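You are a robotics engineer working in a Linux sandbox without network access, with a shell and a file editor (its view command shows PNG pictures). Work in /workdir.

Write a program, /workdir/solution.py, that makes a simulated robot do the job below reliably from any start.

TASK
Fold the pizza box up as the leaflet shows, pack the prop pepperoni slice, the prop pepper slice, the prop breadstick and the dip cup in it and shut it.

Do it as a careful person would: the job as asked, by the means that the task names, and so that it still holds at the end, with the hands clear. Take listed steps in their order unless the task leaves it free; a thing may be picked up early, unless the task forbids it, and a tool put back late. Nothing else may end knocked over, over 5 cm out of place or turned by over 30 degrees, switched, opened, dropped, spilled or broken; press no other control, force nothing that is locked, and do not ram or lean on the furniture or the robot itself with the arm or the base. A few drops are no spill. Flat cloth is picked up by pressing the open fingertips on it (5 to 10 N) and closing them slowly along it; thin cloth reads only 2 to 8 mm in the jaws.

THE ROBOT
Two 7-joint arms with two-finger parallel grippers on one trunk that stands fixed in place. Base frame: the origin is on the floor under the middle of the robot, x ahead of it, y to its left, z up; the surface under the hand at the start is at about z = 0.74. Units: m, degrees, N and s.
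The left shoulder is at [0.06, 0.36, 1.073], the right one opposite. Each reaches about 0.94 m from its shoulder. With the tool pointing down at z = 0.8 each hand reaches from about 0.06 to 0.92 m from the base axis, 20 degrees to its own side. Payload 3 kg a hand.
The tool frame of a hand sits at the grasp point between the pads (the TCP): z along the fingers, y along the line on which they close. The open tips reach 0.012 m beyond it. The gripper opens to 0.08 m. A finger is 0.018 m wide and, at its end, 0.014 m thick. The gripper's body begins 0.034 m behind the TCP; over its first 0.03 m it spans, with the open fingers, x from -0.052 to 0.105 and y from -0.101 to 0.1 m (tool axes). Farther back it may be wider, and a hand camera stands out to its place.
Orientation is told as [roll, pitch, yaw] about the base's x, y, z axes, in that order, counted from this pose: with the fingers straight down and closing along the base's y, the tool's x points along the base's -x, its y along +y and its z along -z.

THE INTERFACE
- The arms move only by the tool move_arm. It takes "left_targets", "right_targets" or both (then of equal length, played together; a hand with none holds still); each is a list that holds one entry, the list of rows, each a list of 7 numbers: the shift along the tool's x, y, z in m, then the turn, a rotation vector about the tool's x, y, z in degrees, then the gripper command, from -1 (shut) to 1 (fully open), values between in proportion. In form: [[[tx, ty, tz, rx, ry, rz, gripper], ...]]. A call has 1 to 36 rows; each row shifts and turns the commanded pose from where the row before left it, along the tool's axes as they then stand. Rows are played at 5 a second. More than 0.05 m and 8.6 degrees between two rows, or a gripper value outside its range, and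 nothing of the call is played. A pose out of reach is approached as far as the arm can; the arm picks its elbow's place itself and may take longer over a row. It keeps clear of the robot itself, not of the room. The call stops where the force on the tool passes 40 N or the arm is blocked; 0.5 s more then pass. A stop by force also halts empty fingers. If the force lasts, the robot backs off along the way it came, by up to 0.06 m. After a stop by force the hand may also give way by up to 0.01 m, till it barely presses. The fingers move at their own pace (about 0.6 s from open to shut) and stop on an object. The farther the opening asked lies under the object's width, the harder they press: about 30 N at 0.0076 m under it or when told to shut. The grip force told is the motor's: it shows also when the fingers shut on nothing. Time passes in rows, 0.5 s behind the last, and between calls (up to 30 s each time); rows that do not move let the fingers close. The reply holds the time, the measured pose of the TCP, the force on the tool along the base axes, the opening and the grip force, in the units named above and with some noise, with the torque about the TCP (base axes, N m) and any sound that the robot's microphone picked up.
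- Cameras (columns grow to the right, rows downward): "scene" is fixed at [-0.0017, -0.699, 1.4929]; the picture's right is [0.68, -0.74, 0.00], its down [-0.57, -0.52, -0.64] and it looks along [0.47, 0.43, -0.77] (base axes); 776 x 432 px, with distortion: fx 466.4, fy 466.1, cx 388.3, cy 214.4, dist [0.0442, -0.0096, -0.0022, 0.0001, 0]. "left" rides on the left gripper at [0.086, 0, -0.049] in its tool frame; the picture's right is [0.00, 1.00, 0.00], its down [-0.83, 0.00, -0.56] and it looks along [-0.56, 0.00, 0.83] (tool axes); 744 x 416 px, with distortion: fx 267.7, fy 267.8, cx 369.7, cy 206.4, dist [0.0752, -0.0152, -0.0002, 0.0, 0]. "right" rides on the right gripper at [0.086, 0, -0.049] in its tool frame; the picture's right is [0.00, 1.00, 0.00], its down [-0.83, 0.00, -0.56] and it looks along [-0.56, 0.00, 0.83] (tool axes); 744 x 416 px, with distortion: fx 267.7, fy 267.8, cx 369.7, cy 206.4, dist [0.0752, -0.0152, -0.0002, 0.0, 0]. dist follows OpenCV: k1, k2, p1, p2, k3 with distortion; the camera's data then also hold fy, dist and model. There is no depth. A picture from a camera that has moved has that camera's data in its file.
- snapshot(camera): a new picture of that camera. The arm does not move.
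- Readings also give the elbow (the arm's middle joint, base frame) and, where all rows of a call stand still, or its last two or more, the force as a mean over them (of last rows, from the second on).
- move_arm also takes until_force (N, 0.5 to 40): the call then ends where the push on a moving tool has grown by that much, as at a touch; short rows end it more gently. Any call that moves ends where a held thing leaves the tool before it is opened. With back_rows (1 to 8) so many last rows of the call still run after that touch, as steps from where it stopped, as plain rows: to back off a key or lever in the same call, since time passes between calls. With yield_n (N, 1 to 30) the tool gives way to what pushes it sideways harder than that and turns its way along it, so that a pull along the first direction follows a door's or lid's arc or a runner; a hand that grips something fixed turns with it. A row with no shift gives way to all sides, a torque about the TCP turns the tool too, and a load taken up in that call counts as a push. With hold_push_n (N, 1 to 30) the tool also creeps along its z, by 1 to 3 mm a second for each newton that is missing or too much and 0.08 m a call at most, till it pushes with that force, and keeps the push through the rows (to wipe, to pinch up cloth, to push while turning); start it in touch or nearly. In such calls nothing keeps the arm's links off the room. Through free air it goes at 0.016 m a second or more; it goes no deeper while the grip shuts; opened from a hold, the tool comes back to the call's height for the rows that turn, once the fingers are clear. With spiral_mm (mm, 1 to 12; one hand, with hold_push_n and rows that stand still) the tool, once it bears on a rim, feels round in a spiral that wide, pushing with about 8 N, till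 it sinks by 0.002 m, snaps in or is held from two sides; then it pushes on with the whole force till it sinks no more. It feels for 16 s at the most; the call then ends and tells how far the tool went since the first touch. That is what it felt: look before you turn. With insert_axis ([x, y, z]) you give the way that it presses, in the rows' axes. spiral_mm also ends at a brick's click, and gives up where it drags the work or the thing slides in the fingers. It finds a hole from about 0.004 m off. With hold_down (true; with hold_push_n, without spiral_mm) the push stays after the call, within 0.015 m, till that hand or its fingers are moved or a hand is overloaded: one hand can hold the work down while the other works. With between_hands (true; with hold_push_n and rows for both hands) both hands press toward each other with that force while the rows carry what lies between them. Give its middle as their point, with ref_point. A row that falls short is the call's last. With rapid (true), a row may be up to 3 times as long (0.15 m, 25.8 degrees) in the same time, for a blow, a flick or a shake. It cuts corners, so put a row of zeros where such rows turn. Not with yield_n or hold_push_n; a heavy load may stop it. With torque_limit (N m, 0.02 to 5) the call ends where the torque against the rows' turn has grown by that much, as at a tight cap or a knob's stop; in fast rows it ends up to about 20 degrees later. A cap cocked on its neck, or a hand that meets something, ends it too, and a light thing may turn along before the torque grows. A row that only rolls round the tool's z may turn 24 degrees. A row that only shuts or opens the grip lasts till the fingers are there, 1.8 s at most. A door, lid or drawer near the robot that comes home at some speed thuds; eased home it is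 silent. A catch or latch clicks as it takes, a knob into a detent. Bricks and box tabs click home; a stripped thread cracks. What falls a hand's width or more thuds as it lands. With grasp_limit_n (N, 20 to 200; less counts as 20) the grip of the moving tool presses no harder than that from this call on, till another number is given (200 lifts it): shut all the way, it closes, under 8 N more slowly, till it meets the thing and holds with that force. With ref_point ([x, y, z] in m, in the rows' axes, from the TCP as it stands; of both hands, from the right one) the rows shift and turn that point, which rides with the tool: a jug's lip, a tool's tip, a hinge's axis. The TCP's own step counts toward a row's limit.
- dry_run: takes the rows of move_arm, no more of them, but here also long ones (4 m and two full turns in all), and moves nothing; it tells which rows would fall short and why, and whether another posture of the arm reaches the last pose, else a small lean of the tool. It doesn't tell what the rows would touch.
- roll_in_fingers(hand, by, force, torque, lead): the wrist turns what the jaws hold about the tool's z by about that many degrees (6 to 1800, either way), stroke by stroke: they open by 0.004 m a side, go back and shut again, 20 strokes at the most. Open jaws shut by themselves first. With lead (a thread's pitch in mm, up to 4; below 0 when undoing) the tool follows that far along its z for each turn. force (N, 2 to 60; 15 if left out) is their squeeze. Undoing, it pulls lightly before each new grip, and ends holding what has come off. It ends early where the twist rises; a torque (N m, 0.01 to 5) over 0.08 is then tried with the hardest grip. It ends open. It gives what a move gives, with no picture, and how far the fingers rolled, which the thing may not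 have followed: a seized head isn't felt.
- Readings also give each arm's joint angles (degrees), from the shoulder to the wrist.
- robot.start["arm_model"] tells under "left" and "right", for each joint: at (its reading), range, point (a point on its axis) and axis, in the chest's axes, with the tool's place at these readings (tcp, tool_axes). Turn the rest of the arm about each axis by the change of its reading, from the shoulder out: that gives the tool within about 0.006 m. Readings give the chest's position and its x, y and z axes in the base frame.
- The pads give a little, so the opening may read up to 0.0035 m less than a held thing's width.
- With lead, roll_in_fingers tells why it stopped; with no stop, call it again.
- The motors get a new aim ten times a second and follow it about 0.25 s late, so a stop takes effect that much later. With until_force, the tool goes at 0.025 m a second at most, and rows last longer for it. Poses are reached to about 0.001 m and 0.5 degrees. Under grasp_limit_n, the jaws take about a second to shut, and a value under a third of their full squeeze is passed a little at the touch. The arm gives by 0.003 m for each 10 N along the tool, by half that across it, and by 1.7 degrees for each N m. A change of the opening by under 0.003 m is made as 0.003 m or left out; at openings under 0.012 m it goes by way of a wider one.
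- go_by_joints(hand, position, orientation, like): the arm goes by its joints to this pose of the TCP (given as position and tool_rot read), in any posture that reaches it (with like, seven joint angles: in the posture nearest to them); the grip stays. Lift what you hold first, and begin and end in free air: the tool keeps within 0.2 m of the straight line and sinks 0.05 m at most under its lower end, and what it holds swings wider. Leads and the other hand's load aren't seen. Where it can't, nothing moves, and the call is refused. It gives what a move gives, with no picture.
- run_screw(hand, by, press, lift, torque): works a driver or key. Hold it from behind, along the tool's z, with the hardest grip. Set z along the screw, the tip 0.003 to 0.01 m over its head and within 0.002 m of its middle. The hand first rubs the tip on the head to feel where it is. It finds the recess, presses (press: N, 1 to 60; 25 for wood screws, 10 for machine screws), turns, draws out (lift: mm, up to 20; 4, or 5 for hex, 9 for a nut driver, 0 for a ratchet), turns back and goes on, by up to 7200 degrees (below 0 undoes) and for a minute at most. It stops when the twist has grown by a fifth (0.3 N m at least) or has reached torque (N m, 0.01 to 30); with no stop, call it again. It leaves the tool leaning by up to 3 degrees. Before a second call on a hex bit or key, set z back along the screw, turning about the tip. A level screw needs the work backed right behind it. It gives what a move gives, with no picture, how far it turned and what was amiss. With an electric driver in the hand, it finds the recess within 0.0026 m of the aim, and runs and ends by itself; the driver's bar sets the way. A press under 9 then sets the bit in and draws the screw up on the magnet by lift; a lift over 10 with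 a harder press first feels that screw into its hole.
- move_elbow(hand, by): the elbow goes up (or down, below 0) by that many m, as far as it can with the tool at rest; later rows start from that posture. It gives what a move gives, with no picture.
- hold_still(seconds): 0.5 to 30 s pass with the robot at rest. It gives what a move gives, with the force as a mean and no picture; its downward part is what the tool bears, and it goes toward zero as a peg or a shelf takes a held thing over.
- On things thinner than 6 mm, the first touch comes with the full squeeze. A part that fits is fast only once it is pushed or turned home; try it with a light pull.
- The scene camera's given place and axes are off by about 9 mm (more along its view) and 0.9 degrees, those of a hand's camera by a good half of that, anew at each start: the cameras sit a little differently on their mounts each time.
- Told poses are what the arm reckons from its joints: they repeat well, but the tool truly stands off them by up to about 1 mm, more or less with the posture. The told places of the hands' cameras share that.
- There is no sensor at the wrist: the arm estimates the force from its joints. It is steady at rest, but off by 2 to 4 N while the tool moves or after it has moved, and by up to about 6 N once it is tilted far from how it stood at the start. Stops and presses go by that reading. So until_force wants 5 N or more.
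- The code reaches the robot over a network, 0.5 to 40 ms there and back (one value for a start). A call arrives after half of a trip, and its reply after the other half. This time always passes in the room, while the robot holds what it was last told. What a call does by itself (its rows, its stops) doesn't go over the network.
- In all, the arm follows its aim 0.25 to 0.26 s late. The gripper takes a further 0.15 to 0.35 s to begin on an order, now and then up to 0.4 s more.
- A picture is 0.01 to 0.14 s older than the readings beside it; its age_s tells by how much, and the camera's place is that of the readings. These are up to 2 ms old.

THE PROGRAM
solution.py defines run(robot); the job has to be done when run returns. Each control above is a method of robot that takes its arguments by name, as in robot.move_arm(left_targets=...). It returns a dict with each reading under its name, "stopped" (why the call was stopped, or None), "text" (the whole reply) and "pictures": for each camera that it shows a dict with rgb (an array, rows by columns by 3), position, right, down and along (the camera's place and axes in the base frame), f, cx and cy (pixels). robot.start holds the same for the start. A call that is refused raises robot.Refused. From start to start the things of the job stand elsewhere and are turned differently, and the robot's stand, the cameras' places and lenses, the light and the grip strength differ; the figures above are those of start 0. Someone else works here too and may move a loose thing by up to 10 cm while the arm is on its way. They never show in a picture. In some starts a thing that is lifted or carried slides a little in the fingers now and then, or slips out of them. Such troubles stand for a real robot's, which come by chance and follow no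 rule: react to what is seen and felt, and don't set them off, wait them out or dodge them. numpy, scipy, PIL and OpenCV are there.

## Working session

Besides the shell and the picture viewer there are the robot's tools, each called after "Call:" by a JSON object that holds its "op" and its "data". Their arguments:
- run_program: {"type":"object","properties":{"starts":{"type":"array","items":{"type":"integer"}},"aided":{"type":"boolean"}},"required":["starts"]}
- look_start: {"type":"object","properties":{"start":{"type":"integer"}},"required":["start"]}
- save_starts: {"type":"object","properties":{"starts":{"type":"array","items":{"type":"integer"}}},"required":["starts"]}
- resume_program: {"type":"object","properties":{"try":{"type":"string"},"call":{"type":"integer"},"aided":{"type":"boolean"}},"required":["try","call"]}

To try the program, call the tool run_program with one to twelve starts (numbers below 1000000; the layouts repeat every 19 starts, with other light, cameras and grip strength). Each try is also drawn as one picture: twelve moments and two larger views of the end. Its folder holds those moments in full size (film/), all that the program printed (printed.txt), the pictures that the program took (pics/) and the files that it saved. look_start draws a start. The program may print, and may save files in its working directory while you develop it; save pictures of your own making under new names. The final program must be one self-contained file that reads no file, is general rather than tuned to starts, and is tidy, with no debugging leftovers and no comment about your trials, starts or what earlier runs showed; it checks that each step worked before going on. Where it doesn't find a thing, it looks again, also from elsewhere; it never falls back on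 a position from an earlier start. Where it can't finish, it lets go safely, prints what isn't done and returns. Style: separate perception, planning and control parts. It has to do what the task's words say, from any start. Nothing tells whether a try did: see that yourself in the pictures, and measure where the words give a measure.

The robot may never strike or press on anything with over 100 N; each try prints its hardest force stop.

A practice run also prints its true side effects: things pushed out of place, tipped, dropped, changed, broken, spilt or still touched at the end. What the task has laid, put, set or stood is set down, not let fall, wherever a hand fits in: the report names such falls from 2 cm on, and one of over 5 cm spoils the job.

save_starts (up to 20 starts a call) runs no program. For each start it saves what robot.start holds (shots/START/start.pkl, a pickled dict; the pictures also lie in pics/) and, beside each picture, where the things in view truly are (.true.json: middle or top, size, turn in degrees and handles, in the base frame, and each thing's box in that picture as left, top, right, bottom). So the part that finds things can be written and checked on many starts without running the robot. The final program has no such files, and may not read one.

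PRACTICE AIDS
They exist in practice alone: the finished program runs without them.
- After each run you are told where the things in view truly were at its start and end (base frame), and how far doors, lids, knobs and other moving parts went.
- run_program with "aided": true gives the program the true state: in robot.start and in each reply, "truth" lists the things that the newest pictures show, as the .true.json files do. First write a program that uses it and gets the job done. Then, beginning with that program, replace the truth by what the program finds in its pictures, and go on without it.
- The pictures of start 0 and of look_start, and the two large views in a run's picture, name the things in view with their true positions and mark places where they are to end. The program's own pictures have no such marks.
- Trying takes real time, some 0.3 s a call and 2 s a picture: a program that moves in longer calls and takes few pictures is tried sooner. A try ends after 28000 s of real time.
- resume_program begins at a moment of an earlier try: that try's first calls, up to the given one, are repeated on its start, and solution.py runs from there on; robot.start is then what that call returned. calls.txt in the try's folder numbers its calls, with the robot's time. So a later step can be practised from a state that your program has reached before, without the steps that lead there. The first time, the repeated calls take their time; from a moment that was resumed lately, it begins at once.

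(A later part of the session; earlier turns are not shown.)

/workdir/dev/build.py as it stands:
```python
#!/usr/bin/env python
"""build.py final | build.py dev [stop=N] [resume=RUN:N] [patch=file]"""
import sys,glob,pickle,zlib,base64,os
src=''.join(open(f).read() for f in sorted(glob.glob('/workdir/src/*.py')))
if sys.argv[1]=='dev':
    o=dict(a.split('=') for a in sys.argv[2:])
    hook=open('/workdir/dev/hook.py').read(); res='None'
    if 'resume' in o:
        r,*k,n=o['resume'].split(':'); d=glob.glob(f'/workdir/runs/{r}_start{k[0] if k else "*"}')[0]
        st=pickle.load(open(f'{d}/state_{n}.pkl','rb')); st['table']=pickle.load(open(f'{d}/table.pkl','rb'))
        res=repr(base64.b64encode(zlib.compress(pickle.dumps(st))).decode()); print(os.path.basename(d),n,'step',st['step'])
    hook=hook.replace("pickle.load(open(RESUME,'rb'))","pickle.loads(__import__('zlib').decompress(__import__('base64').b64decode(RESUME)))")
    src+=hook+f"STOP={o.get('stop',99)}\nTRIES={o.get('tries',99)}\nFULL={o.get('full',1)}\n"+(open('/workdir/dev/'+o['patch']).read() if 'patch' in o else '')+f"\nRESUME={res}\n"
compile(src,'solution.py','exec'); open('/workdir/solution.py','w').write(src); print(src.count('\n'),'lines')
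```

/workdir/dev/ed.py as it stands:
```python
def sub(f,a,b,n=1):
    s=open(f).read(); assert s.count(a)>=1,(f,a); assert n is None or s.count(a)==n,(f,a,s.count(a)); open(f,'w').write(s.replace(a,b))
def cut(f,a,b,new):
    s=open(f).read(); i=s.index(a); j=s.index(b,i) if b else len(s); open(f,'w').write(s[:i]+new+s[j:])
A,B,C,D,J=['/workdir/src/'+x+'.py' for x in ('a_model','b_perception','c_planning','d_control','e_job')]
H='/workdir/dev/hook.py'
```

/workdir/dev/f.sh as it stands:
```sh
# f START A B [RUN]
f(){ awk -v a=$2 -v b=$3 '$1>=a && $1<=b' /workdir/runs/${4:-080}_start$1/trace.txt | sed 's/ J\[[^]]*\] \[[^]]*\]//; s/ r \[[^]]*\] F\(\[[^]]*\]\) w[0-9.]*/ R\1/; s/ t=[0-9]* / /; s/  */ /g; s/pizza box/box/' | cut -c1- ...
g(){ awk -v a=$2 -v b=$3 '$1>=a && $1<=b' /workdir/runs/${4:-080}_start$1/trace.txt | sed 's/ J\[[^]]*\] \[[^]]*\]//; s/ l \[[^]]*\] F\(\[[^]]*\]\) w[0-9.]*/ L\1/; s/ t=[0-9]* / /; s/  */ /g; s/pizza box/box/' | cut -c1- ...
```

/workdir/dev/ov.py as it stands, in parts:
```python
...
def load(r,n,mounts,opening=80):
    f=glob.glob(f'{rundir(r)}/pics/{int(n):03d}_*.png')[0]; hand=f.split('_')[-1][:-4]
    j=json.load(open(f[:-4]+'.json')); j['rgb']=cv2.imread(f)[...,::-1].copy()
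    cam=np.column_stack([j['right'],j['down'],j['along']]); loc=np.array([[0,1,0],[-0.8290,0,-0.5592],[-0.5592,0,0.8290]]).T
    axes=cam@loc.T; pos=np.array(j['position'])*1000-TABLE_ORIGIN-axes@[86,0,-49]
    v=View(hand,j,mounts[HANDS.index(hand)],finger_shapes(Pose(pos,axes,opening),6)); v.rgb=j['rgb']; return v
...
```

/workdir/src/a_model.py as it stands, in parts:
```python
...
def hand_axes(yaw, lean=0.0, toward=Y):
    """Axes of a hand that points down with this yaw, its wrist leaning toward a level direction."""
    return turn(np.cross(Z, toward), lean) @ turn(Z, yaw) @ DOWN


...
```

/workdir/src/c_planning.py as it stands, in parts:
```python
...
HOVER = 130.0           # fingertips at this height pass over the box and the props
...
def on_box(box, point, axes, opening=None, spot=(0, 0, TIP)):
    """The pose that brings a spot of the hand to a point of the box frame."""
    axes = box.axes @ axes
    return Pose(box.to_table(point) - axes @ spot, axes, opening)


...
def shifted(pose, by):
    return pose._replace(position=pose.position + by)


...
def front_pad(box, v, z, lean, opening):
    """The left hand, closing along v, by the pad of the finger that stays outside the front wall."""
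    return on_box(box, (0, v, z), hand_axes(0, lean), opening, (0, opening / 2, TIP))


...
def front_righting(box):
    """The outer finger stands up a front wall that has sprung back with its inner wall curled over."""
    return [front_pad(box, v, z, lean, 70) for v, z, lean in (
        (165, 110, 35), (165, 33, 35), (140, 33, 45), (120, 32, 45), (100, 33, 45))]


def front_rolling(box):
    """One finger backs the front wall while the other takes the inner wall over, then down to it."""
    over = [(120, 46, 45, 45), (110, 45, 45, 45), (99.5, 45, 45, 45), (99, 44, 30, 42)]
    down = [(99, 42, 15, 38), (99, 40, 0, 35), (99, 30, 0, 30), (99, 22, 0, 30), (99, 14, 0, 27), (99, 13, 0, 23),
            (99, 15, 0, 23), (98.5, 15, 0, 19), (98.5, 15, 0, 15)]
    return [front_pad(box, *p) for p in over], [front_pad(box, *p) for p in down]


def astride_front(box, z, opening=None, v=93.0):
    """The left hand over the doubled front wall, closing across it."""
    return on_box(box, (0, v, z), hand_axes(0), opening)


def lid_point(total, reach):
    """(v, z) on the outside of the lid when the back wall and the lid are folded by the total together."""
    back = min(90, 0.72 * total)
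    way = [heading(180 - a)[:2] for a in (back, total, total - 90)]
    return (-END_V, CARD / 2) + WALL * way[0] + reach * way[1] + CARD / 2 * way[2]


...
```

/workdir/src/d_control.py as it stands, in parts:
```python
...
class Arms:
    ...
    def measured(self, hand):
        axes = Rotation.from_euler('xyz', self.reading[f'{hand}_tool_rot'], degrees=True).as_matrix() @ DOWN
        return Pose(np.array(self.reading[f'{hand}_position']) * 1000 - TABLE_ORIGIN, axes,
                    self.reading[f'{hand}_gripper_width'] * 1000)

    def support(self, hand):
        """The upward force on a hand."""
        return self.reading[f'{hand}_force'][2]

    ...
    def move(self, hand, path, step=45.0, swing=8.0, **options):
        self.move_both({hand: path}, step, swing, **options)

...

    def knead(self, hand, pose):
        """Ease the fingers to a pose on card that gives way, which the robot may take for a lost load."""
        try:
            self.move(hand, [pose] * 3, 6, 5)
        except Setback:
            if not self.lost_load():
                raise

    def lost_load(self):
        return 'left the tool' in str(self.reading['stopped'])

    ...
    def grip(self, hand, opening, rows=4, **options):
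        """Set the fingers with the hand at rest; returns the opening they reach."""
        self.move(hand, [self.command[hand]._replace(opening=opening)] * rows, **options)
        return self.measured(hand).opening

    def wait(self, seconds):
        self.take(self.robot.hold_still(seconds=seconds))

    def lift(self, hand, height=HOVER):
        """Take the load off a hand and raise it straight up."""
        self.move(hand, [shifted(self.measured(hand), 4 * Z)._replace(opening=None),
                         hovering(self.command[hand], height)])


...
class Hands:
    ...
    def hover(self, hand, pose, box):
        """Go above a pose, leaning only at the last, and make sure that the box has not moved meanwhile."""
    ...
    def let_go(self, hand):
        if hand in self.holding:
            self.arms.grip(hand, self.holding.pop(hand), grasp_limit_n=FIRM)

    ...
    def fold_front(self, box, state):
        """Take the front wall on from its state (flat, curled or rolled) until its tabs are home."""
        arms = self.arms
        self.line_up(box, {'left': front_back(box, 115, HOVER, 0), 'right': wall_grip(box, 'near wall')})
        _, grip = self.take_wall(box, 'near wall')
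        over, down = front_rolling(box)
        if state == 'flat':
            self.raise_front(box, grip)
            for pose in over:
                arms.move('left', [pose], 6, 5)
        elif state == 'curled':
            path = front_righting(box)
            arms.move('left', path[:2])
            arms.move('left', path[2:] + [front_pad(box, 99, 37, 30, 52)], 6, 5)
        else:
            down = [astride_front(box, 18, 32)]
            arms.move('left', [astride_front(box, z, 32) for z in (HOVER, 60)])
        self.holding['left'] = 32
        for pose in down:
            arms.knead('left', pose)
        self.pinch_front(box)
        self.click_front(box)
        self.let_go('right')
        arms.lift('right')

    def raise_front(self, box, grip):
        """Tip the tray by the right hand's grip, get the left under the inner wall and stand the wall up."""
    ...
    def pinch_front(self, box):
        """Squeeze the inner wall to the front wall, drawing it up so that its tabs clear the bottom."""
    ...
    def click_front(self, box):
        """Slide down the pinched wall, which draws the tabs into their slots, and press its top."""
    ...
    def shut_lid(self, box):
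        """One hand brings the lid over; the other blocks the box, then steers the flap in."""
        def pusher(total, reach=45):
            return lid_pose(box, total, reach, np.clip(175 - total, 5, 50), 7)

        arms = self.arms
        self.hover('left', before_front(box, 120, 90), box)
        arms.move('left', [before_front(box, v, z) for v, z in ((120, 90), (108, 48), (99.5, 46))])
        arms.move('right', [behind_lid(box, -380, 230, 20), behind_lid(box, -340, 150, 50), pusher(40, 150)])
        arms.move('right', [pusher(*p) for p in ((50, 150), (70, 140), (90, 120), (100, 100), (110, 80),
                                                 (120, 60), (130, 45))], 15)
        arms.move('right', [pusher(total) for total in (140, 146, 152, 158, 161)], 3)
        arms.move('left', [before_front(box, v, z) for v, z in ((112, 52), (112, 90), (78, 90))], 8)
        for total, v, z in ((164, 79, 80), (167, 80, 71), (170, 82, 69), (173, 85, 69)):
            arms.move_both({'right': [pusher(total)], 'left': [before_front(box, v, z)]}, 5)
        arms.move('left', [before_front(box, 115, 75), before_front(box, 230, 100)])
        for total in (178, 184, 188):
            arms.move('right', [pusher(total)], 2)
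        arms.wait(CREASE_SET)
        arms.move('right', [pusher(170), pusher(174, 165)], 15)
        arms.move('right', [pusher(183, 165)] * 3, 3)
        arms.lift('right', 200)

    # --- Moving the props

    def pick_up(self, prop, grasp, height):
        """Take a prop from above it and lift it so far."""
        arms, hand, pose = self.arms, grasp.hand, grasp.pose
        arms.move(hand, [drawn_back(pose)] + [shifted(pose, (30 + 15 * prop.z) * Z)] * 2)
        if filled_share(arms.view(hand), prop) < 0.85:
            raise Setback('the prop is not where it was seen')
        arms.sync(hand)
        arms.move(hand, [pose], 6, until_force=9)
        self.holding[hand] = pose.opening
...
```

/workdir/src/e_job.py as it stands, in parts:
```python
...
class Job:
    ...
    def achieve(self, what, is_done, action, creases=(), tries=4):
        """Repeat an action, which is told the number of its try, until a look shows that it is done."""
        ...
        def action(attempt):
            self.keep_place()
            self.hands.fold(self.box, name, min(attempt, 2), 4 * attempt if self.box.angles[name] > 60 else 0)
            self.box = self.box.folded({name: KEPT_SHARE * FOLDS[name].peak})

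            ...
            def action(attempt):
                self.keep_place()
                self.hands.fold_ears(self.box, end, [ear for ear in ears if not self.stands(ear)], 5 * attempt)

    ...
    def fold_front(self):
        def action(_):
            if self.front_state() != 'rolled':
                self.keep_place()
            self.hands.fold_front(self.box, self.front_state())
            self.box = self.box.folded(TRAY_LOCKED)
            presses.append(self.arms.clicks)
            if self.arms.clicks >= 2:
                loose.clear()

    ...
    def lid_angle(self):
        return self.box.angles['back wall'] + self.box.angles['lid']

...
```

```bash
cd /workdir; python - <<'E'
import sys; sys.path.insert(0,'/workdir/dev')
from ed import *
sub(D,'''        """Ease the fingers to a pose on card that gives way, which the robot may take for a lost load."""
        try:
            self.move(hand, [pose] * 3, 6, 5)
        except Setback:
            if not self.lost_load():
                raise
''','''        """Ease the fingers to a pose on card that gives way in jerks, which may stop them or seem a lost load."""
        for tries_left in (2, 1, 0):
            try:
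                return self.move(hand, [pose] * repeats, 6, 5)
            except Setback:
                if self.lost_load():
                    return
                if not tries_left:
                    raise
''')
sub(D,"def knead(self, hand, pose):","def knead(self, hand, pose, repeats=3):")
sub(D,"""            for pose in over:
                arms.move('left', [pose], 6, 5)
""","""            for pose in over:
                arms.knead('left', pose, 1)
""")
sub(C,"(165, 110, 35), (165, 33, 35), (140, 33, 45)","(205, 110, 35), (205, 33, 35), (165, 33, 35), (140, 33, 45)")
sub(D,"""        arms.move('right', [pusher(170), pusher(174, 165)], 15)
        arms.move('right', [pusher(183, 165)] * 3, 3)
        arms.lift('right', 200)
""","""        arms.lift('right', 200)

    def seat_lid(self, box):
        \"\"\"Press the front of the shut lid down between the walls.\"\"\"
        def presser(total):
            return on_box(box, (0, *lid_point(total, 165)), hand_axes(-90), 60)

        self.hover('left', presser(180), box)
        self.arms.move('left', [presser(170)])
        self.arms.move('left', [presser(182)] * 3, 3)
        self.arms.lift('left')
""")
sub(J,"""        def action(_):
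            self.hands.shut_lid(self.box)

        self.achieve('shut the lid', lambda: self.lid_angle() > 175, action, ['back wall'])
""","""        def is_shut():
            return self.lid_angle() > 175

        seated = []
        self.achieve('shut the lid', is_shut, lambda _: self.hands.shut_lid(self.box), ['back wall'])
        self.achieve('seat the lid', lambda: seated and is_shut(),
                     lambda _: seated.append(self.hands.seat_lid(self.box)), ['back wall'])
""")
E
cat > dev/p_k.py <<'E'
def PATCH(job,spy):
    def go_on():
        arms,box,H=job.arms,job.box,job.hands
        arms.command['left']=arms.command['left']._replace(opening=30); arms.command['right']=arms.command['right']._replace(opening=0)
        H.holding.update(left=32,right=32)
        for pose in front_rolling(box)[1][2:]: arms.knead('left',pose)
        H.pinch_front(box); H.click_front(box); H.let_go('right'); arms.lift('right')
    job.fold_front=go_on
E
python dev/build.py dev stop=4 resume=092:49:369 patch=p_k.py
```

```text
092_start49 369 step 4
2079 lines
```

Call:
{"op": "resume_program", "data": {"try": "092_start49", "call": 400, "aided": true}}

```text
start 49: the program ran to its end; ended at 459 s after 48 calls; force stops 1, the hardest at 40 N; side effects: none; picture: runs/093_start49/film.png
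truly, at the start (base frame, m): pizza box middle [0.684, -0.244, 0.741], turned 178.0 degrees; prop pepperoni slice middle [0.575, 0.172, 0.751], turned 49.0 degrees; pizza box inside top [0.684, -0.246, 0.743], turned 178.0 degrees; prop pepper slice middle [0.8, 0.257, 0.751], turned 114.0 degrees; prop breadstick middle [0.674, 0.01, 0.751], turned -90.0 degrees; dip cup middle [0.775, 0.164, 0.753], turned -28.0 degrees; pizza box right back ear middle [0.563, -0.362, 0.741], turned to 0.0 degrees (shut 90.0, open 0.0); pizza box back wall middle [0.68, -0.366, 0.741], turned to -0.0 degrees (shut 90.0, open 0.0); pizza box right side middle [0.567, -0.24, 0.741], turned to 0.0 degrees (shut 90.0, open 0.0); pizza box right lid wing middle [0.569, -0.483, 0.741], turned to 0.0 degrees (shut 90.0, open 0.0); pizza box lid middle [0.676, -0.483, 0.741], turned to 0.0 degrees (shut 90.0, open 0.0); pizza box left back ear middle [0.797, -0.37, 0.741], turned to 0.0 degrees (shut 90.0, open 0.0); pizza box left side middle [0.802, -0.248, 0.741], turned to 0.0 degrees (shut 90.0, open 0.0); pizza box right front ear middle [0.572, -0.118, 0.741], turned to -0.0 degrees (shut 90.0, open 0.0); pizza box front wall middle [0.689, -0.122, 0.741], turned to -0.0 degrees (shut 90.0, open 0.0); pizza box inner wall middle [0.691, -0.065, 0.741], turned to 0.0 degrees (shut 90.0, open 0.0)
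truly, at the end (base frame, m): pizza box middle [0.499, -0.109, 0.742], turned -177.0 degrees; prop pepperoni slice middle [0.674, 0.175, 0.751], turned 4.0 degrees; pizza box inside top [0.499, -0.111, 0.743], turned -177.0 degrees; prop pepper slice middle [0.8, 0.257, 0.751], turned 114.0 degrees; prop breadstick middle [0.75, 0.062, 0.751], turned 180.0 degrees; dip cup middle [0.775, 0.164, 0.753], turned -28.0 degrees; pizza box wall top middle [0.493, -0.016, 0.793], turned to 88.4 degrees (shut 90.0, open 0.0); pizza box inner wall middle [0.493, -0.02, 0.768], turned to 90.8 degrees (shut 90.0, open 0.0); pizza box front wall middle [0.493, -0.012, 0.767], turned to 89.4 degrees (shut 90.0, open 0.0); pizza box right back ear middle [0.441, -0.207, 0.767], turned to 86.8 degrees (shut 90.0, open 0.0); pizza box right side middle [0.407, -0.115, 0.767], turned to 90.0 degrees (shut 90.0, open 0.0); pizza box right front ear middle [0.431, -0.02, 0.767], turned to 89.6 degrees (shut 90.0, open 0.0); pizza box left front ear middle [0.556, -0.012, 0.767], turned to 89.6 degrees (shut 90.0, open 0.0); pizza box left side middle [0.59, -0.104, 0.767], turned to 89.2 degrees (shut 90.0, open 0.0); pizza box back wall middle [0.506, -0.231, 0.742], turned to -0.0 degrees (shut 90.0, open 0.0); pizza box left back ear middle [0.568, -0.199, 0.767], turned to 88.0 degrees (shut 90.0, open 0.0)
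truly, parts that move: pizza box right back ear turns from 90 (shut) to 0 (open) degrees: 0 at the start, -17.8 to 147 on the way, 86.8 at the end; pizza box back wall turns from 90 (shut) to 0 (open) degrees: -0 at the start, -0.9 to 11.4 on the way, -0 at the end; pizza box right side turns from 90 (shut) to 0 (open) degrees: 0 at the start, 0 to 142.5 on the way, 90 at the end; pizza box right lid wing turns from 90 (shut) to 0 (open) degrees: 0 at the start, 0 to 0.1 on the way, 0.1 at the end; pizza box lid turns from 90 (shut) to 0 (open) degrees: 0 at the start, -0.1 to 0.2 on the way, 0 at the end; pizza box left back ear turns from 90 (shut) to 0 (open) degrees: 0 at the start, -27.9 to 148.7 on the way, 88 at the end; pizza box left side turns from 90 (shut) to 0 (open) degrees: 0 at the start, -0.1 to 146.7 on the way, 89.2 at the end; pizza box right front ear turns from 90 (shut) to 0 (open) degrees: -0 at the start, -17.8 to 148.6 on the way, 89.6 at the end
clicks 2 cpu 1 real 107s
```

```bash
cd /workdir; grep -n "def knead" -A12 src/d_control.py; grep -n "205, 110" src/c_planning.py; grep -n "def seat_lid" src/d_control.py; python dev/build.py dev stop=4 tries=2 resume=092:49:441
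```

```text
91:    def knead(self, hand, pose, repeats=3):
92-        """Ease the fingers to a pose on card that gives way in jerks, which may stop them or seem a lost load."""
93-        for tries_left in (2, 1, 0):
94-            try:
95-                return self.move(hand, [pose] * repeats, 6, 5)
96-            except Setback:
97-                if self.lost_load():
98-                    return
99-                if not tries_left:
100-                    raise
101-
102-    def lost_load(self):
103-        return 'left the tool' in str(self.reading['stopped'])
410:        (205, 110, 35), (205, 33, 35), (165, 33, 35), (140, 33, 45), (120, 32, 45), (100, 33, 45))]
449:    def seat_lid(self, box):
092_start49 441 step 4
2071 lines
```

Call:
{"op": "resume_program", "data": {"try": "092_start49", "call": 441, "aided": true}}

```text
start 49: the program ran to its end; ended at 602 s after 160 calls; force stops 0; side effects: none; picture: runs/094_start49/film.png
truly, at the start (base frame, m): pizza box middle [0.684, -0.244, 0.741], turned 178.0 degrees; prop pepperoni slice middle [0.575, 0.172, 0.751], turned 49.0 degrees; pizza box inside top [0.684, -0.246, 0.743], turned 178.0 degrees; prop pepper slice middle [0.8, 0.257, 0.751], turned 114.0 degrees; prop breadstick middle [0.674, 0.01, 0.751], turned -90.0 degrees; dip cup middle [0.775, 0.164, 0.753], turned -28.0 degrees; pizza box right back ear middle [0.563, -0.362, 0.741], turned to 0.0 degrees (shut 90.0, open 0.0); pizza box back wall middle [0.68, -0.366, 0.741], turned to -0.0 degrees (shut 90.0, open 0.0); pizza box right side middle [0.567, -0.24, 0.741], turned to 0.0 degrees (shut 90.0, open 0.0); pizza box right lid wing middle [0.569, -0.483, 0.741], turned to 0.0 degrees (shut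 90.0, open 0.0); pizza box lid middle [0.676, -0.483, 0.741], turned to 0.0 degrees (shut 90.0, open 0.0); pizza box left back ear middle [0.797, -0.37, 0.741], turned to 0.0 degrees (shut 90.0, open 0.0); pizza box left side middle [0.802, -0.248, 0.741], turned to 0.0 degrees (shut 90.0, open 0.0); pizza box right front ear middle [0.572, -0.118, 0.741], turned to -0.0 degrees (shut 90.0, open 0.0); pizza box front wall middle [0.689, -0.122, 0.741], turned to -0.0 degrees (shut 90.0, open 0.0); pizza box inner wall middle [0.691, -0.065, 0.741], turned to 0.0 degrees (shut 90.0, open 0.0)
truly, at the end (base frame, m): pizza box middle [0.504, -0.11, 0.741], turned 180.0 degrees; prop pepperoni slice middle [0.674, 0.175, 0.751], turned 4.0 degrees; pizza box inside top [0.504, -0.112, 0.743], turned 180.0 degrees; prop pepper slice middle [0.8, 0.257, 0.751], turned 114.0 degrees; prop breadstick middle [0.75, 0.062, 0.751], turned 180.0 degrees; dip cup middle [0.775, 0.164, 0.753], turned -28.0 degrees; pizza box inner wall middle [0.505, 0.001, 0.799], turned to 67.1 degrees (shut 90.0, open 0.0); pizza box wall top middle [0.505, 0.022, 0.782], turned to 33.5 degrees (shut 90.0, open 0.0); pizza box right lid wing middle [0.395, -0.352, 0.742], turned to 0.7 degrees (shut 90.0, open 0.0); pizza box lid middle [0.502, -0.349, 0.742], turned to -0.0 degrees (shut 90.0, open 0.0); pizza box right front ear middle [0.44, -0.015, 0.769], turned to 88.1 degrees (shut 90.0, open 0.0); pizza box right back ear middle [0.438, -0.204, 0.769], turned to 86.6 degrees (shut 90.0, open 0.0); pizza box lid flap middle [0.501, -0.462, 0.742], turned to 0.0 degrees (shut 90.0, open 0.0); pizza box front wall middle [0.505, 0.004, 0.76], turned to 47.1 degrees (shut 90.0, open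 0.0); pizza box back wall middle [0.503, -0.232, 0.742], turned to 0.0 degrees (shut 90.0, open 0.0); pizza box left front ear middle [0.568, -0.017, 0.768], turned to 89.8 degrees (shut 90.0, open 0.0)
truly, parts that move: pizza box right back ear turns from 90 (shut) to 0 (open) degrees: 0 at the start, 0 to 86.9 on the way, 86.6 at the end; pizza box back wall turns from 90 (shut) to 0 (open) degrees: -0 at the start, -0.4 to 1.4 on the way, 0 at the end; pizza box right side turns from 90 (shut) to 0 (open) degrees: 0 at the start, 0 to 91.5 on the way, 85 at the end; pizza box right lid wing turns from 90 (shut) to 0 (open) degrees: 0 at the start, 0 to 0.7 on the way, 0.7 at the end; pizza box lid turns from 90 (shut) to 0 (open) degrees: 0 at the start, 0 to 0 on the way, -0 at the end; pizza box left back ear turns from 90 (shut) to 0 (open) degrees: 0 at the start, 0 to 88.1 on the way, 87.7 at the end; pizza box left side turns from 90 (shut) to 0 (open) degrees: 0 at the start, 0 to 90.5 on the way, 87.6 at the end; pizza box right front ear turns from 90 (shut) to 0 (open) degrees: -0 at the start, -0 to 95 on the way, 88.1 at the end
STOPPED fold the front wall : could not lock the front wall
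clicks 0 cpu 8 real 317s
```

```bash
cd /workdir; . dev/f.sh; f 49 442 520 094 | cut -c1-135; cut -c1-200 runs/094_start49/looks.txt
```

```text
442 run:2017 l [420.3 30.2 240.3] F[-1.9 0.4 1. ] w79.9 R[1.8 0.2 0.7] box[ 500 -109 1 -180] pepperoni[674 175 11 4] pepper sl[800 257 
444 line_up:1293 l [500.2 140.2 162.9] F[0.3 0.7 1.4] w0.0 R[1.8 2.6 2. ] 
446 hover:1307 l [500.6 140.2 162.8] F[0. 0.7 1. ] w0.0 R[0.6 1.4 1. ] FBE=88 FS=87 
449 take_wall:1369 l [500.6 140.3 162.7] F[0.1 1.2 0.6] w0.0 R[0.4 1.1 1.6] box[ 502 -109 2 180] NS=90 
451 fold_front:1472 l [500.3 74.4 63.8] F[ 0.6 -0.4 3. ] w69.9 R[0.1 0.5 1.9] 
453 fold_front:1473 l [502.1 -22.5 59.3] F[2.1 9.3 2.3] w57.3 R[ 0.7 -8.5 3.7] box[ 503 -113 4 179] In=13 Top=82 Fr=68 
455 fold_front:1479 l [500.9 -25.3 58.4] F[-0.4 1.9 0.4] w55.5 R[ 2.9 -0.7 3.1] box[ 503 -109 7 179] In=17 Top=87 Fr=73 NS=92 FFE=93 
457 fold_front:1479 l [500.9 -26.6 51.5] F[-0.3 3.8 2. ] w49.6 R[ 1.4 -3.3 1.9] In=88 Top=34 Fr=78 FFE=88 
459 fold_front:1479 l [501.3 -25.8 43.3] F[-0.9 1.5 5.7] w45.1 R[2. 0.5 1.8] box[ 503 -109 2 180] In=115 Fr=80 Top=9 
461 fold_front:1479 l [501.3 -27. 39.7] F[-3.8 1.7 14.7] w42.5 R[3.3 0.7 2.1] In=124 Fr=83 Top=3 FS=90 
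463 fold_front:1479 l [501.1 -23.5 25.9] F[-0.7 1. 1.7] w27.4 R[0.2 1.1 1.3] In=111 Fr=88 Top=46 NS=90 
465 fold_front:1479 l [500.9 -21.6 25. ] F[-0.3 1.4 1. ] w21.8 R[0. 0.4 0.2] Top=52 stopped in row 3 (left hand): the held thing left t
467 fold_front:1479 l [501.2 -21.6 26.9] F[-1.1 1.3 -0.5] w21.8 R[1.8 0.9 0.8] 
469 fold_front:1479 l [501.5 -20.2 27. ] F[-1. 2.5 -0.5] w18.5 R[1.4 0.4 1.9] Top=55 
471 fold_front:1479 l [501.3 -18.8 26.8] F[-1.2 2.6 -0.9] w15.2 R[-0.1 -0.1 1.9] In=114 Top=58 
473 pinch_front:1500 l [501.3 -15.9 26.6] F[-1. 2.3 -0.9] w8.9 R[ 0.9 -1.7 1.2] Fr=90 In=118 Top=62 NFE=90 
475 pinch_front:1501 l [501.3 -15.9 26.6] F[-0.8 2.3 -0.9] w8.9 R[ 0.5 -1.7 1.3] 
477 pinch_front:1500 l [500.8 -16. 28.9] F[-0.4 3.9 -4.2] w8.9 R[-0.9 -1.8 4. ] box[ 502 -109 4 180] 
479 pinch_front:1501 l [500.8 -16. 29. ] F[-0.3 4. -4. ] w8.9 R[-1.1 -1.8 3.9] 
481 click_front:1511 l [501.3 -16.3 28.8] F[-1.1 4.3 -4.1] w8.9 R[-0.2 -2.1 3.6] 
483 click_front:1514 l [500.9 -16.4 26.9] F[-0.2 4.3 -1.8] w8.9 R[-1.4 -0.8 1.3] 
485 click_front:1514 l [501.5 -16.6 25.2] F[-1.2 3.9 2.5] w8.9 R[-0.4 -2. 0.8] box[ 502 -110 2 180] 
487 click_front:1514 l [501.5 -16.5 25.2] F[-3.3 5.3 9.4] w8.9 R[-0.4 -1.9 0.8] 
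489 click_front:1514 l [501.6 -16.6 25.2] F[-5.6 7.4 16.3] w8.9 R[-0.1 -2.2 0.8] 
491 click_front:1514 l [501.8 -16.7 25. ] F[-7.4 9.3 22.8] w8.9 R[ 0.1 -2.3 0.9] 
493 click_front:1514 l [502.3 -16.9 23. ] F[-5.2 10.7 25. ] w8.9 R[ 0.1 -2.4 0.9] In=116 Top=64 
495 click_front:1514 l [502.4 -17. 22.7] F[-6.8 12. 29.6] w8.9 R[ 0.2 -2.7 0.8] In=113 Top=67 
497 click_front:1517 l [502.5 -16.8 22.7] F[-0.8 4.5 3.7] w8.9 R[-1.8 -3.4 1.7] 
499 let_go:1333 l [502.3 -17.5 22.6] F[-0.4 2.4 3.3] w32.2 R[-0.8 -1.3 1.3] In=99 
501 click_front:1519 l [501.3 -19.5 72.9] F[ 0.4 -0.2 3.7] w0.0 R[2.6 1.8 2.1] In=79 Top=40 Fr=46 NFE=88 FS=88 
503 click_front:1521 l [501.5 -21. 67.2] F[-4.9 1.3 23.6] w0.0 R[5.8 1. 1.9] In=82 NFE=92 FFE=94 FS=90 
505 lift:1247 l [500.9 -19.7 141.2] F[0.3 1.7 1.7] w0.0 R[0.1 2.5 2.7] In=67 Top=34 NFE=88 FFE=90 FS=88 
507 let_go:1333 l [501.6 -19.4 141.2] F[0.3 1.6 1.6] w0.0 R[0.4 2.4 2.6] NS=85 
509 lift:1247 l [501.6 -19.4 141. ] F[1.3 1.5 1.9] w0.0 R[1.5 0.9 0.7] 
511 go:1277 l [501.3 -19.6 141.1] F[1. 1.4 1.9] w0.0 R[1.6 0.9 1.1] 
513 go:1277 l [501.5 29.9 141.3] F[-1.4 -0.3 1. ] w0.0 R[2.3 2.1 1.8] 
515 go:1278 l [421.3 29.6 239.5] F[-1.9 0.4 0.7] w79.9 R[0.5 1.1 2.4] 
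517 swing:1224 l [420.9 30.1 239.6] F[-1.3 0.3 1.4] w79.9 R[1.2 3.6 0.3] 
#520 t529  q0.82 [ 503.5 -109.7   -0.2] err[ 1.  -0.9 -0. ] Fr=43/45 Top=89/34 In=95/67
#595 t594  q0.82 [ 505.1 -110.7   -0.5] err[ 1.2 -1.1 -0. ] Top=87/34 In=93/67
   SETBACK 592 swing:1224 t=594 l [423.6  30.4 239.4] F[-0.7  1.1  1.7] w79.9 r [ 422.2 -369.1  240.3] F[0.  1.  1.7] w79.9 J[ 56 -3 -14 136 -1 46 43] [ -2 -25 1 159 1 46 -2] 
```

```bash
cd /workdir; python - <<'E'
import sys; sys.path.insert(0,'/workdir/dev')
from ed import *
sub(C,'''    """The outer finger stands up a front wall that has sprung back with its inner wall curled over."""
    return [front_pad(box, v, z, lean, 70) for v, z, lean in (
        (205, 110, 35), (205, 33, 35), (165, 33, 35), (140, 33, 45), (120, 32, 45), (100, 33, 45))]
''','''    """The fingers stand up a front wall that has sprung back with its inner wall curled over."""
    return [front_pad(box, v, z, lean, 45) for v, z, lean in (
        (190, 110, 35), (190, 33, 35), (140, 33, 40), (120, 34, 45), (105, 40, 45))]
''')
sub(D,"""            self.raise_front(box, grip)
            for pose in over:
                arms.knead('left', pose, 1)
        elif state == 'curled':
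            path = front_righting(box)
            arms.move('left', path[:2])
            arms.move('left', path[2:] + [front_pad(box, 99, 37, 30, 52)], 6, 5)
        else:
            down = [astride_front(box, 18, 32)]
            arms.move('left', [astride_front(box, z, 32) for z in (HOVER, 60)])
        self.holding['left'] = 32
""","""            self.raise_front(box, grip)
        elif state == 'curled':
            path = front_righting(box)
            arms.move('left', path[:2])
            over = path[2:] + over[2:]
        else:
            over, down = [], [astride_front(box, 18, 32)]
            arms.move('left', [astride_front(box, z, 32) for z in (HOVER, 60)])
        for pose in over:
            arms.knead('left', pose, 1)
        self.holding['left'] = 32
""")
E
cat > dev/p_k.py <<'E'
def PATCH(job,spy):
    def go_on():
        arms,box,H=job.arms,job.box,job.hands
        arms.command['right']=arms.command['right']._replace(opening=0)
        H.holding.update(left=32,right=32)
        arms.knead('left',arms.measured('left')._replace(opening=13))
        at=arms.command['left']
        for d in range(2,20,2):
            arms.knead('left',shifted(at,-d*Z))
            if arms.support('left')>28: break
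        arms.wait(3)
        arms.grip('left',0,6)
        arms.wait(5)
        arms.move('left', [shifted(arms.measured('left'), -Z)._replace(opening=None)])
        H.let_go('left'); arms.lift('left'); H.let_go('right'); arms.lift('right')
    job.fold_front=go_on
E
python dev/build.py dev stop=4 resume=092:49:441 patch=p_k.py
```

```text
092_start49 441 step 4
2087 lines
```

Call:
{"op": "resume_program", "data": {"try": "094_start49", "call": 496, "aided": true}}

```text
start 49: the program ran to its end; ended at 533 s after 22 calls; force stops 0; side effects: none; picture: runs/095_start49/film.png
truly, at the start (base frame, m): pizza box middle [0.684, -0.244, 0.741], turned 178.0 degrees; prop pepperoni slice middle [0.575, 0.172, 0.751], turned 49.0 degrees; pizza box inside top [0.684, -0.246, 0.743], turned 178.0 degrees; prop pepper slice middle [0.8, 0.257, 0.751], turned 114.0 degrees; prop breadstick middle [0.674, 0.01, 0.751], turned -90.0 degrees; dip cup middle [0.775, 0.164, 0.753], turned -28.0 degrees; pizza box right back ear middle [0.563, -0.362, 0.741], turned to 0.0 degrees (shut 90.0, open 0.0); pizza box back wall middle [0.68, -0.366, 0.741], turned to -0.0 degrees (shut 90.0, open 0.0); pizza box right side middle [0.567, -0.24, 0.741], turned to 0.0 degrees (shut 90.0, open 0.0); pizza box right lid wing middle [0.569, -0.483, 0.741], turned to 0.0 degrees (shut 90.0, open 0.0); pizza box lid middle [0.676, -0.483, 0.741], turned to 0.0 degrees (shut 90.0, open 0.0); pizza box left back ear middle [0.797, -0.37, 0.741], turned to 0.0 degrees (shut 90.0, open 0.0); pizza box left side middle [0.802, -0.248, 0.741], turned to 0.0 degrees (shut 90.0, open 0.0); pizza box right front ear middle [0.572, -0.118, 0.741], turned to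 -0.0 degrees (shut 90.0, open 0.0); pizza box front wall middle [0.689, -0.122, 0.741], turned to -0.0 degrees (shut 90.0, open 0.0); pizza box inner wall middle [0.691, -0.065, 0.741], turned to 0.0 degrees (shut 90.0, open 0.0)
truly, at the end (base frame, m): pizza box middle [0.502, -0.109, 0.742], turned 180.0 degrees; prop pepperoni slice middle [0.674, 0.175, 0.751], turned 4.0 degrees; pizza box inside top [0.502, -0.111, 0.743], turned 180.0 degrees; prop pepper slice middle [0.8, 0.257, 0.751], turned 114.0 degrees; prop breadstick middle [0.75, 0.062, 0.751], turned 180.0 degrees; dip cup middle [0.775, 0.164, 0.753], turned -28.0 degrees; pizza box inner wall middle [0.503, -0.002, 0.8], turned to 67.1 degrees (shut 90.0, open 0.0); pizza box wall top middle [0.503, 0.02, 0.785], turned to 33.6 degrees (shut 90.0, open 0.0); pizza box front wall middle [0.503, 0.004, 0.762], turned to 51.8 degrees (shut 90.0, open 0.0); pizza box left front ear middle [0.566, -0.015, 0.768], turned to 89.0 degrees (shut 90.0, open 0.0); pizza box right front ear middle [0.438, -0.015, 0.769], turned to 88.1 degrees (shut 90.0, open 0.0); pizza box right back ear middle [0.437, -0.204, 0.769], turned to 86.7 degrees (shut 90.0, open 0.0); pizza box right side middle [0.409, -0.109, 0.767], turned to 85.0 degrees (shut 90.0, open 0.0); pizza box left side middle [0.595, -0.109, 0.767], turned to 87.6 degrees (shut 90.0, open 0.0); pizza box back wall middle [0.502, -0.231, 0.742], turned to -0.0 degrees (shut 90.0, open 0.0); pizza box left back ear middle [0.566, -0.203, 0.768], turned to 87.8 degrees (shut 90.0, open 0.0)
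truly, parts that move: pizza box right back ear turns from 90 (shut) to 0 (open) degrees: 0 at the start, 0 to 86.7 on the way, 86.7 at the end; pizza box back wall turns from 90 (shut) to 0 (open) degrees: -0 at the start, -0.5 to 1.4 on the way, -0 at the end; pizza box right side turns from 90 (shut) to 0 (open) degrees: 0 at the start, 0 to 91.5 on the way, 85 at the end; pizza box right lid wing turns from 90 (shut) to 0 (open) degrees: 0 at the start, 0 to 0.1 on the way, 0.1 at the end; pizza box lid turns from 90 (shut) to 0 (open) degrees: 0 at the start, 0 to 0 on the way, -0 at the end; pizza box left back ear turns from 90 (shut) to 0 (open) degrees: 0 at the start, 0 to 88 on the way, 87.8 at the end; pizza box left side turns from 90 (shut) to 0 (open) degrees: 0 at the start, 0 to 89.6 on the way, 87.6 at the end; pizza box right front ear turns from 90 (shut) to 0 (open) degrees: -0 at the start, -0 to 90.6 on the way, 88.1 at the end
clicks 0 cpu 1 real 58s
```

```bash
cd /workdir; . dev/f.sh; f 49 440 520 095 | cut -c1-150; python dev/build.py dev stop=4 tries=1 resume=092:49:441
```

```text
442 run:2017 l [502.3 -16.9 22.3] F[-7.7 12.5 31.1] w9.2 R[ 0.6 -2.5 0.9] box[ 502 -110 2 180] pepperoni[674 175 11 4] pepper sl[800 257 11 114] bread
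444 go_on:2075 l [502.2 -16.1 22.9] F[-0.6 0.9 0.7] w10.7 R[1.6 2.9 2. ] 
446 go_on:2078 l [502.9 -18. 22.2] F[-7.3 9.9 34. ] w14.1 R[2.9 0.8 1.9] In=108 
448 go_on:2080 l [503.1 -18.2 22.2] F[-6.8 9.4 33.5] w14.1 R[3.1 0.6 1.9] 
450 go_on:2081 l [503.3 -17.1 22.3] F[-7.3 11.5 33.9] w10.7 R[ 3.4 -0.3 2.3] Top=70 
452 go_on:2082 l [503.5 -17.3 22.3] F[-6.9 11.1 33.8] w10.4 R[ 3.1 -0.6 2.6] 
454 go_on:2083 l [503.6 -17.3 22.3] F[-8.9 10.5 32.2] w10.4 R[ 3.1 -0.5 2.6] 
456 let_go:1333 l [504.5 -18. 22.5] F[-2.2 1.5 3.8] w32.2 R[ 1.6 -0.5 2.3] In=98 Top=67 
458 lift:1247 l [503.3 -17.5 129.1] F[-1.7 2.3 0.8] w32.2 R[2.3 3.6 1.4] In=67 Top=34 Fr=52 NFE=88 
460 let_go:1333 l [503.3 -17.9 129. ] F[-1.5 2.2 0.8] w32.2 R[2.2 3.7 1.4] NS=85 
462 lift:1247 l [503.8 -17.4 128.6] F[-1.5 1.3 2.2] w32.2 R[1.9 3.2 0.5] 
092_start49 441 step 4
2071 lines
```

Call:
{"op": "resume_program", "data": {"try": "092_start49", "call": 441, "aided": true}}

```text
start 49: the program ran to its end; ended at 525 s after 81 calls; force stops 0; side effects: none; picture: runs/096_start49/film.png
truly, at the start (base frame, m): pizza box middle [0.684, -0.244, 0.741], turned 178.0 degrees; prop pepperoni slice middle [0.575, 0.172, 0.751], turned 49.0 degrees; pizza box inside top [0.684, -0.246, 0.743], turned 178.0 degrees; prop pepper slice middle [0.8, 0.257, 0.751], turned 114.0 degrees; prop breadstick middle [0.674, 0.01, 0.751], turned -90.0 degrees; dip cup middle [0.775, 0.164, 0.753], turned -28.0 degrees; pizza box right back ear middle [0.563, -0.362, 0.741], turned to 0.0 degrees (shut 90.0, open 0.0); pizza box back wall middle [0.68, -0.366, 0.741], turned to -0.0 degrees (shut 90.0, open 0.0); pizza box right side middle [0.567, -0.24, 0.741], turned to 0.0 degrees (shut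 90.0, open 0.0); pizza box right lid wing middle [0.569, -0.483, 0.741], turned to 0.0 degrees (shut 90.0, open 0.0); pizza box lid middle [0.676, -0.483, 0.741], turned to 0.0 degrees (shut 90.0, open 0.0); pizza box left back ear middle [0.797, -0.37, 0.741], turned to 0.0 degrees (shut 90.0, open 0.0); pizza box left side middle [0.802, -0.248, 0.741], turned to 0.0 degrees (shut 90.0, open 0.0); pizza box right front ear middle [0.572, -0.118, 0.741], turned to -0.0 degrees (shut 90.0, open 0.0); pizza box front wall middle [0.689, -0.122, 0.741], turned to -0.0 degrees (shut 90.0, open 0.0); pizza box inner wall middle [0.691, -0.065, 0.741], turned to 0.0 degrees (shut 90.0, open 0.0)
truly, at the end (base frame, m): pizza box middle [0.502, -0.109, 0.742], turned 180.0 degrees; prop pepperoni slice middle [0.674, 0.175, 0.751], turned 4.0 degrees; pizza box inside top [0.502, -0.111, 0.743], turned 180.0 degrees; prop pepper slice middle [0.8, 0.257, 0.751], turned 114.0 degrees; prop breadstick middle [0.75, 0.062, 0.751], turned 180.0 degrees; dip cup middle [0.775, 0.164, 0.753], turned -28.0 degrees; pizza box wall top middle [0.502, -0.015, 0.793], turned to 88.6 degrees (shut 90.0, open 0.0); pizza box right front ear middle [0.44, -0.015, 0.767], turned to 89.6 degrees (shut 90.0, open 0.0); pizza box front wall middle [0.502, -0.012, 0.767], turned to 89.4 degrees (shut 90.0, open 0.0); pizza box inner wall middle [0.502, -0.019, 0.768], turned to 90.5 degrees (shut 90.0, open 0.0); pizza box right lid wing middle [0.394, -0.351, 0.742], turned to 0.1 degrees (shut 90.0, open 0.0); pizza box lid middle [0.502, -0.348, 0.741], turned to 0.1 degrees (shut 90.0, open 0.0); pizza box right side middle [0.41, -0.109, 0.767], turned to 89.8 degrees (shut 90.0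, open 0.0); pizza box lid flap middle [0.501, -0.461, 0.742], turned to 0.0 degrees (shut 90.0, open 0.0); pizza box right back ear middle [0.439, -0.204, 0.767], turned to 86.7 degrees (shut 90.0, open 0.0); pizza box back wall middle [0.502, -0.231, 0.742], turned to -0.1 degrees (shut 90.0, open 0.0)
truly, parts that move: pizza box right back ear turns from 90 (shut) to 0 (open) degrees: 0 at the start, 0 to 86.7 on the way, 86.7 at the end; pizza box back wall turns from 90 (shut) to 0 (open) degrees: -0 at the start, -0.3 to 0.1 on the way, -0.1 at the end; pizza box right side turns from 90 (shut) to 0 (open) degrees: 0 at the start, 0 to 90.3 on the way, 89.8 at the end; pizza box right lid wing turns from 90 (shut) to 0 (open) degrees: 0 at the start, 0 to 0.1 on the way, 0.1 at the end; pizza box lid turns from 90 (shut) to 0 (open) degrees: 0 at the start, 0 to 0.1 on the way, 0.1 at the end; pizza box left back ear turns from 90 (shut) to 0 (open) degrees: 0 at the start, 0 to 88 on the way, 87.9 at the end; pizza box left side turns from 90 (shut) to 0 (open) degrees: 0 at the start, 0 to 90.1 on the way, 89.2 at the end; pizza box right front ear turns from 90 (shut) to 0 (open) degrees: -0 at the start, -0 to 90.1 on the way, 89.6 at the end
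clicks 2 cpu 1 real 157s
```

```bash
cd /workdir; . dev/f.sh; f 49 449 520 096 | cut -c1-135
```

```text
449 take_wall:1369 l [500.7 140.8 163. ] F[-0.3 0.6 0.2] w0.0 R[-0.1 0.2 1.8] box[ 502 -109 2 180] NS=90 
451 fold_front:1470 l [500.9 70.5 56.1] F[-0.4 -0.5 3.3] w45.1 R[0.9 0.3 1.5] 
453 fold_front:1476 l [501. 21.7 56.7] F[0.7 0.3 2.8] w45.1 R[2.2 1.1 2.1] Top=64 Fr=67 
455 fold_front:1476 l [501.4 3.9 58.8] F[-1.2 2.2 4.4] w45.1 R[1.3 0.4 2.7] Fr=78 
457 fold_front:1476 l [501.4 -10.3 64.7] F[-2.3 1.8 3.3] w45.1 R[1.5 0.7 2.6] Fr=80 
459 fold_front:1476 l [500.9 -15.6 69.6] F[-0.9 3.1 1. ] w45.5 R[1. 1. 3.] Top=56 Fr=85 
461 fold_front:1476 l [501. -21.3 65.4] F[-0.3 1.8 2.5] w42.5 R[ 0.4 -0.1 1.9] Top=69 Fr=87 
463 fold_front:1479 l [501.1 -24. 59.2] F[-0.2 1.3 4.5] w37.4 R[ 0.9 -0.7 1.8] Top=86 In=12 Fr=88 
465 fold_front:1479 l [501.4 -27. 54.3] F[0.6 0.4 6.1] w34.8 R[ 1.2 -0.8 1.3] Top=97 In=19 FS=90 
467 fold_front:1479 l [501.7 -25.4 44.7] F[ 0.3 -0.8 8.5] w30.0 R[ 1.3 -0.7 0.9] In=37 
469 fold_front:1479 l [501.1 -25.4 36.3] F[-0.5 -1.6 6.5] w30.0 R[1.4 0.7 1.2] In=47 
471 fold_front:1479 l [500.8 -23.2 27.1] F[-0.1 -2. 5. ] w26.3 R[0.1 1.9 0.2] In=59 
473 fold_front:1479 l [500.9 -21.7 26. ] F[-1.8 -2.8 6.5] w24.1 R[1.3 3.3 2. ] In=63 
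475 fold_front:1479 l [500.9 -21.6 26.1] F[-1.6 -2.8 2.6] w24.1 R[1.2 3.2 2. ] 
477 fold_front:1479 l [500.7 -20.3 26.9] F[-0.4 -3.4 3.5] w22.2 R[1.5 4.5 1.5] In=71 Top=91 
479 fold_front:1479 l [500.7 -18.5 27.8] F[-2.1 -4.1 3.6] w18.9 R[0.9 3.1 1.1] In=85 Top=82 
481 pinch_front:1500 l [501.2 -15.4 28.4] F[-1.8 -0.7 5.6] w8.9 R[2.9 1.3 0.1] In=108 Top=72 FS=88 
483 pinch_front:1501 l [501.5 -15.5 28.4] F[-2.2 -0.7 5.2] w8.9 R[3.7 0.6 0.3] 
485 pinch_front:1500 l [501.3 -15.4 29.4] F[-1.1 -0.2 -0.3] w8.9 R[1.7 0.1 1. ] 
487 pinch_front:1501 l [501.3 -15.5 29.5] F[-1.2 0. -0.2] w8.9 R[ 1.7 -0.1 0.9] 
489 click_front:1511 l [501.3 -15.5 29.4] F[-0.7 -0.2 -0.3] w9.2 R[1.3 0.1 0.9] 
491 click_front:1514 l [501.1 -15.7 28.2] F[-1.4 1.3 5.2] w9.2 R[0.7 0.7 1.1] 
493 click_front:1514 l [501.3 -15.8 28.2] F[-0.7 1.5 10.8] w9.2 R[1.1 0. 1.3] 
495 click_front:1514 l [501.4 -15.9 28.1] F[-3. 3.5 17.7] w9.2 R[ 1.5 -0.1 1.2] 
497 click_front:1514 l [501.5 -16. 27.6] F[-5.6 5.6 23.3] w9.2 R[2.5 0.4 1.3] Fr=90 In=100 Top=80 NFE=90 heard: click, click
499 click_front:1517 l [501.2 -15. 27.6] F[ 0.7 -1.6 2.6] w9.2 R[0.9 2. 0.6] 
501 let_go:1333 l [501.1 -14.4 26.5] F[0.6 0. 0.8] w32.2 R[1. 0.3 0.6] 
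503 click_front:1519 l [501. -17.9 72.4] F[-0.7 0.6 1.9] w0.0 R[ 0. -0.5 1.8] 
505 click_front:1521 l [501.7 -20.5 66.6] F[-4.3 6.2 21.7] w0.0 R[ 1.8 -0.6 2.1] Top=88 In=91 
507 lift:1247 l [500.6 -19.8 141.3] F[1.2 0.6 1.6] w0.0 R[ 0. -0.6 2. ] 
509 let_go:1333 l [500.7 -20.1 141.4] F[1.2 0.7 1.9] w0.0 R[-0.2 -0.4 2.1] 
511 lift:1247 l [501.1 -19.9 141.2] F[0.8 0.7 1.7] w0.0 R[-0.1 2.4 0.3] 
513 go:1277 l [500.9 -20. 141.2] F[0.6 0.6 1.7] w0.0 R[0.2 2.2 0.5] 
515 go:1277 l [501.2 30.4 141.4] F[0.4 0.2 1. ] w0.0 R[1.4 3.5 1.5] 
517 go:1278 l [421.3 30.2 239.9] F[0.9 0.6 1.6] w79.9 R[2.5 1.4 1. ] 
519 swing:1224 l [421.6 30.2 239.9] F[0.8 1.2 1.2] w79.9 R[1.2 0.9 1.2] 
```

```bash
cd /workdir; ls runs/092_start51/state_* | sort -t_ -k3 -n | tail -4; tail -4 runs/092_start51/looks.txt | cut -c1-200; cut -c1-140 runs/092_start54/looks.txt | head -14
```

```text
runs/092_start51/state_708.pkl
runs/092_start51/state_737.pkl
runs/092_start51/state_770.pkl
runs/092_start51/state_819.pkl
#737 t783  q0.86 [436.8  92.1   0.5] err[-0.2 -1.4 -0.2] 
#770 t814  q0.82 [436.6  92.2   0.6] err[-0.3 -1.3 -0.1] 
   SETBACK 802 shut_lid:1560 t=858 l [434.5 335.2 102.2] F[-0.5  0.6  0. ] w59.4 r [436.  126.1  79.1] F[ 1.1 -2.2 -0.3] w59.9 J[ 92 -28 -108 154 32 33 -134] [164 -99 -92 110 -99 86 3] right hand out 
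#819 t872  q0.83 [438.   90.5   0.4] err[ 0.1 -1.3 -0.2] Bk=88/88 Lid=91/91 Fl=75/88 NS=92/89
#26 t15 find places 500.0 q0.00 [ 548.1 -206.7  -47. ] err[2.2 0.9 0. ] 
#36 t28  q0.89 [ 548.  -206.3  -46.9] err[2.  1.3 0.2] 
  park pepperoni [570.   69.6   7.7]->[314. 120.]
  park pepper sl [688.  42.  49.]->[798. 248.]
  park dip cup [405.1  -6.4  89.1]->[286.  -8.]
#106 t95  q0.90 [ 548.  -206.5  -46.9] err[2.  1.1 0.1] 
#131 t121  q0.92 [ 431.7 -133.8  -22. ] err[1.5 1.7 0.1] 
#156 t143  q0.90 [ 488.1 -156.9  -23.2] err[1.5 1.6 0.1] 
#179 t163  q0.94 [506.  -84.9 -16.7] err[1.4 1.7 0.1] 
#204 t184  q0.92 [531.5 -89.8  -5.8] err[1.2 1.4 0. ] 
#229 t205  q0.94 [500.  -88.7  -1.8] err[0.9 1.4 0.1] 
#252 t222  q0.95 [ 499.7 -112.8   -1.6] err[0.9 1.7 0.1] 
#292 t245  q0.96 [ 499.4 -113.1   -1.4] err[0.6 1.4 0.2] 
#292 t245 lay  mounts [-4.9  1.1  8.   0.2  0.5  0.2  1.3  0.3 -1.1 -0.2 -0.3 -0.9] q0.96 [ 499.4 -113.1   -1.4] err[0.6 1.4 0.2] 
```

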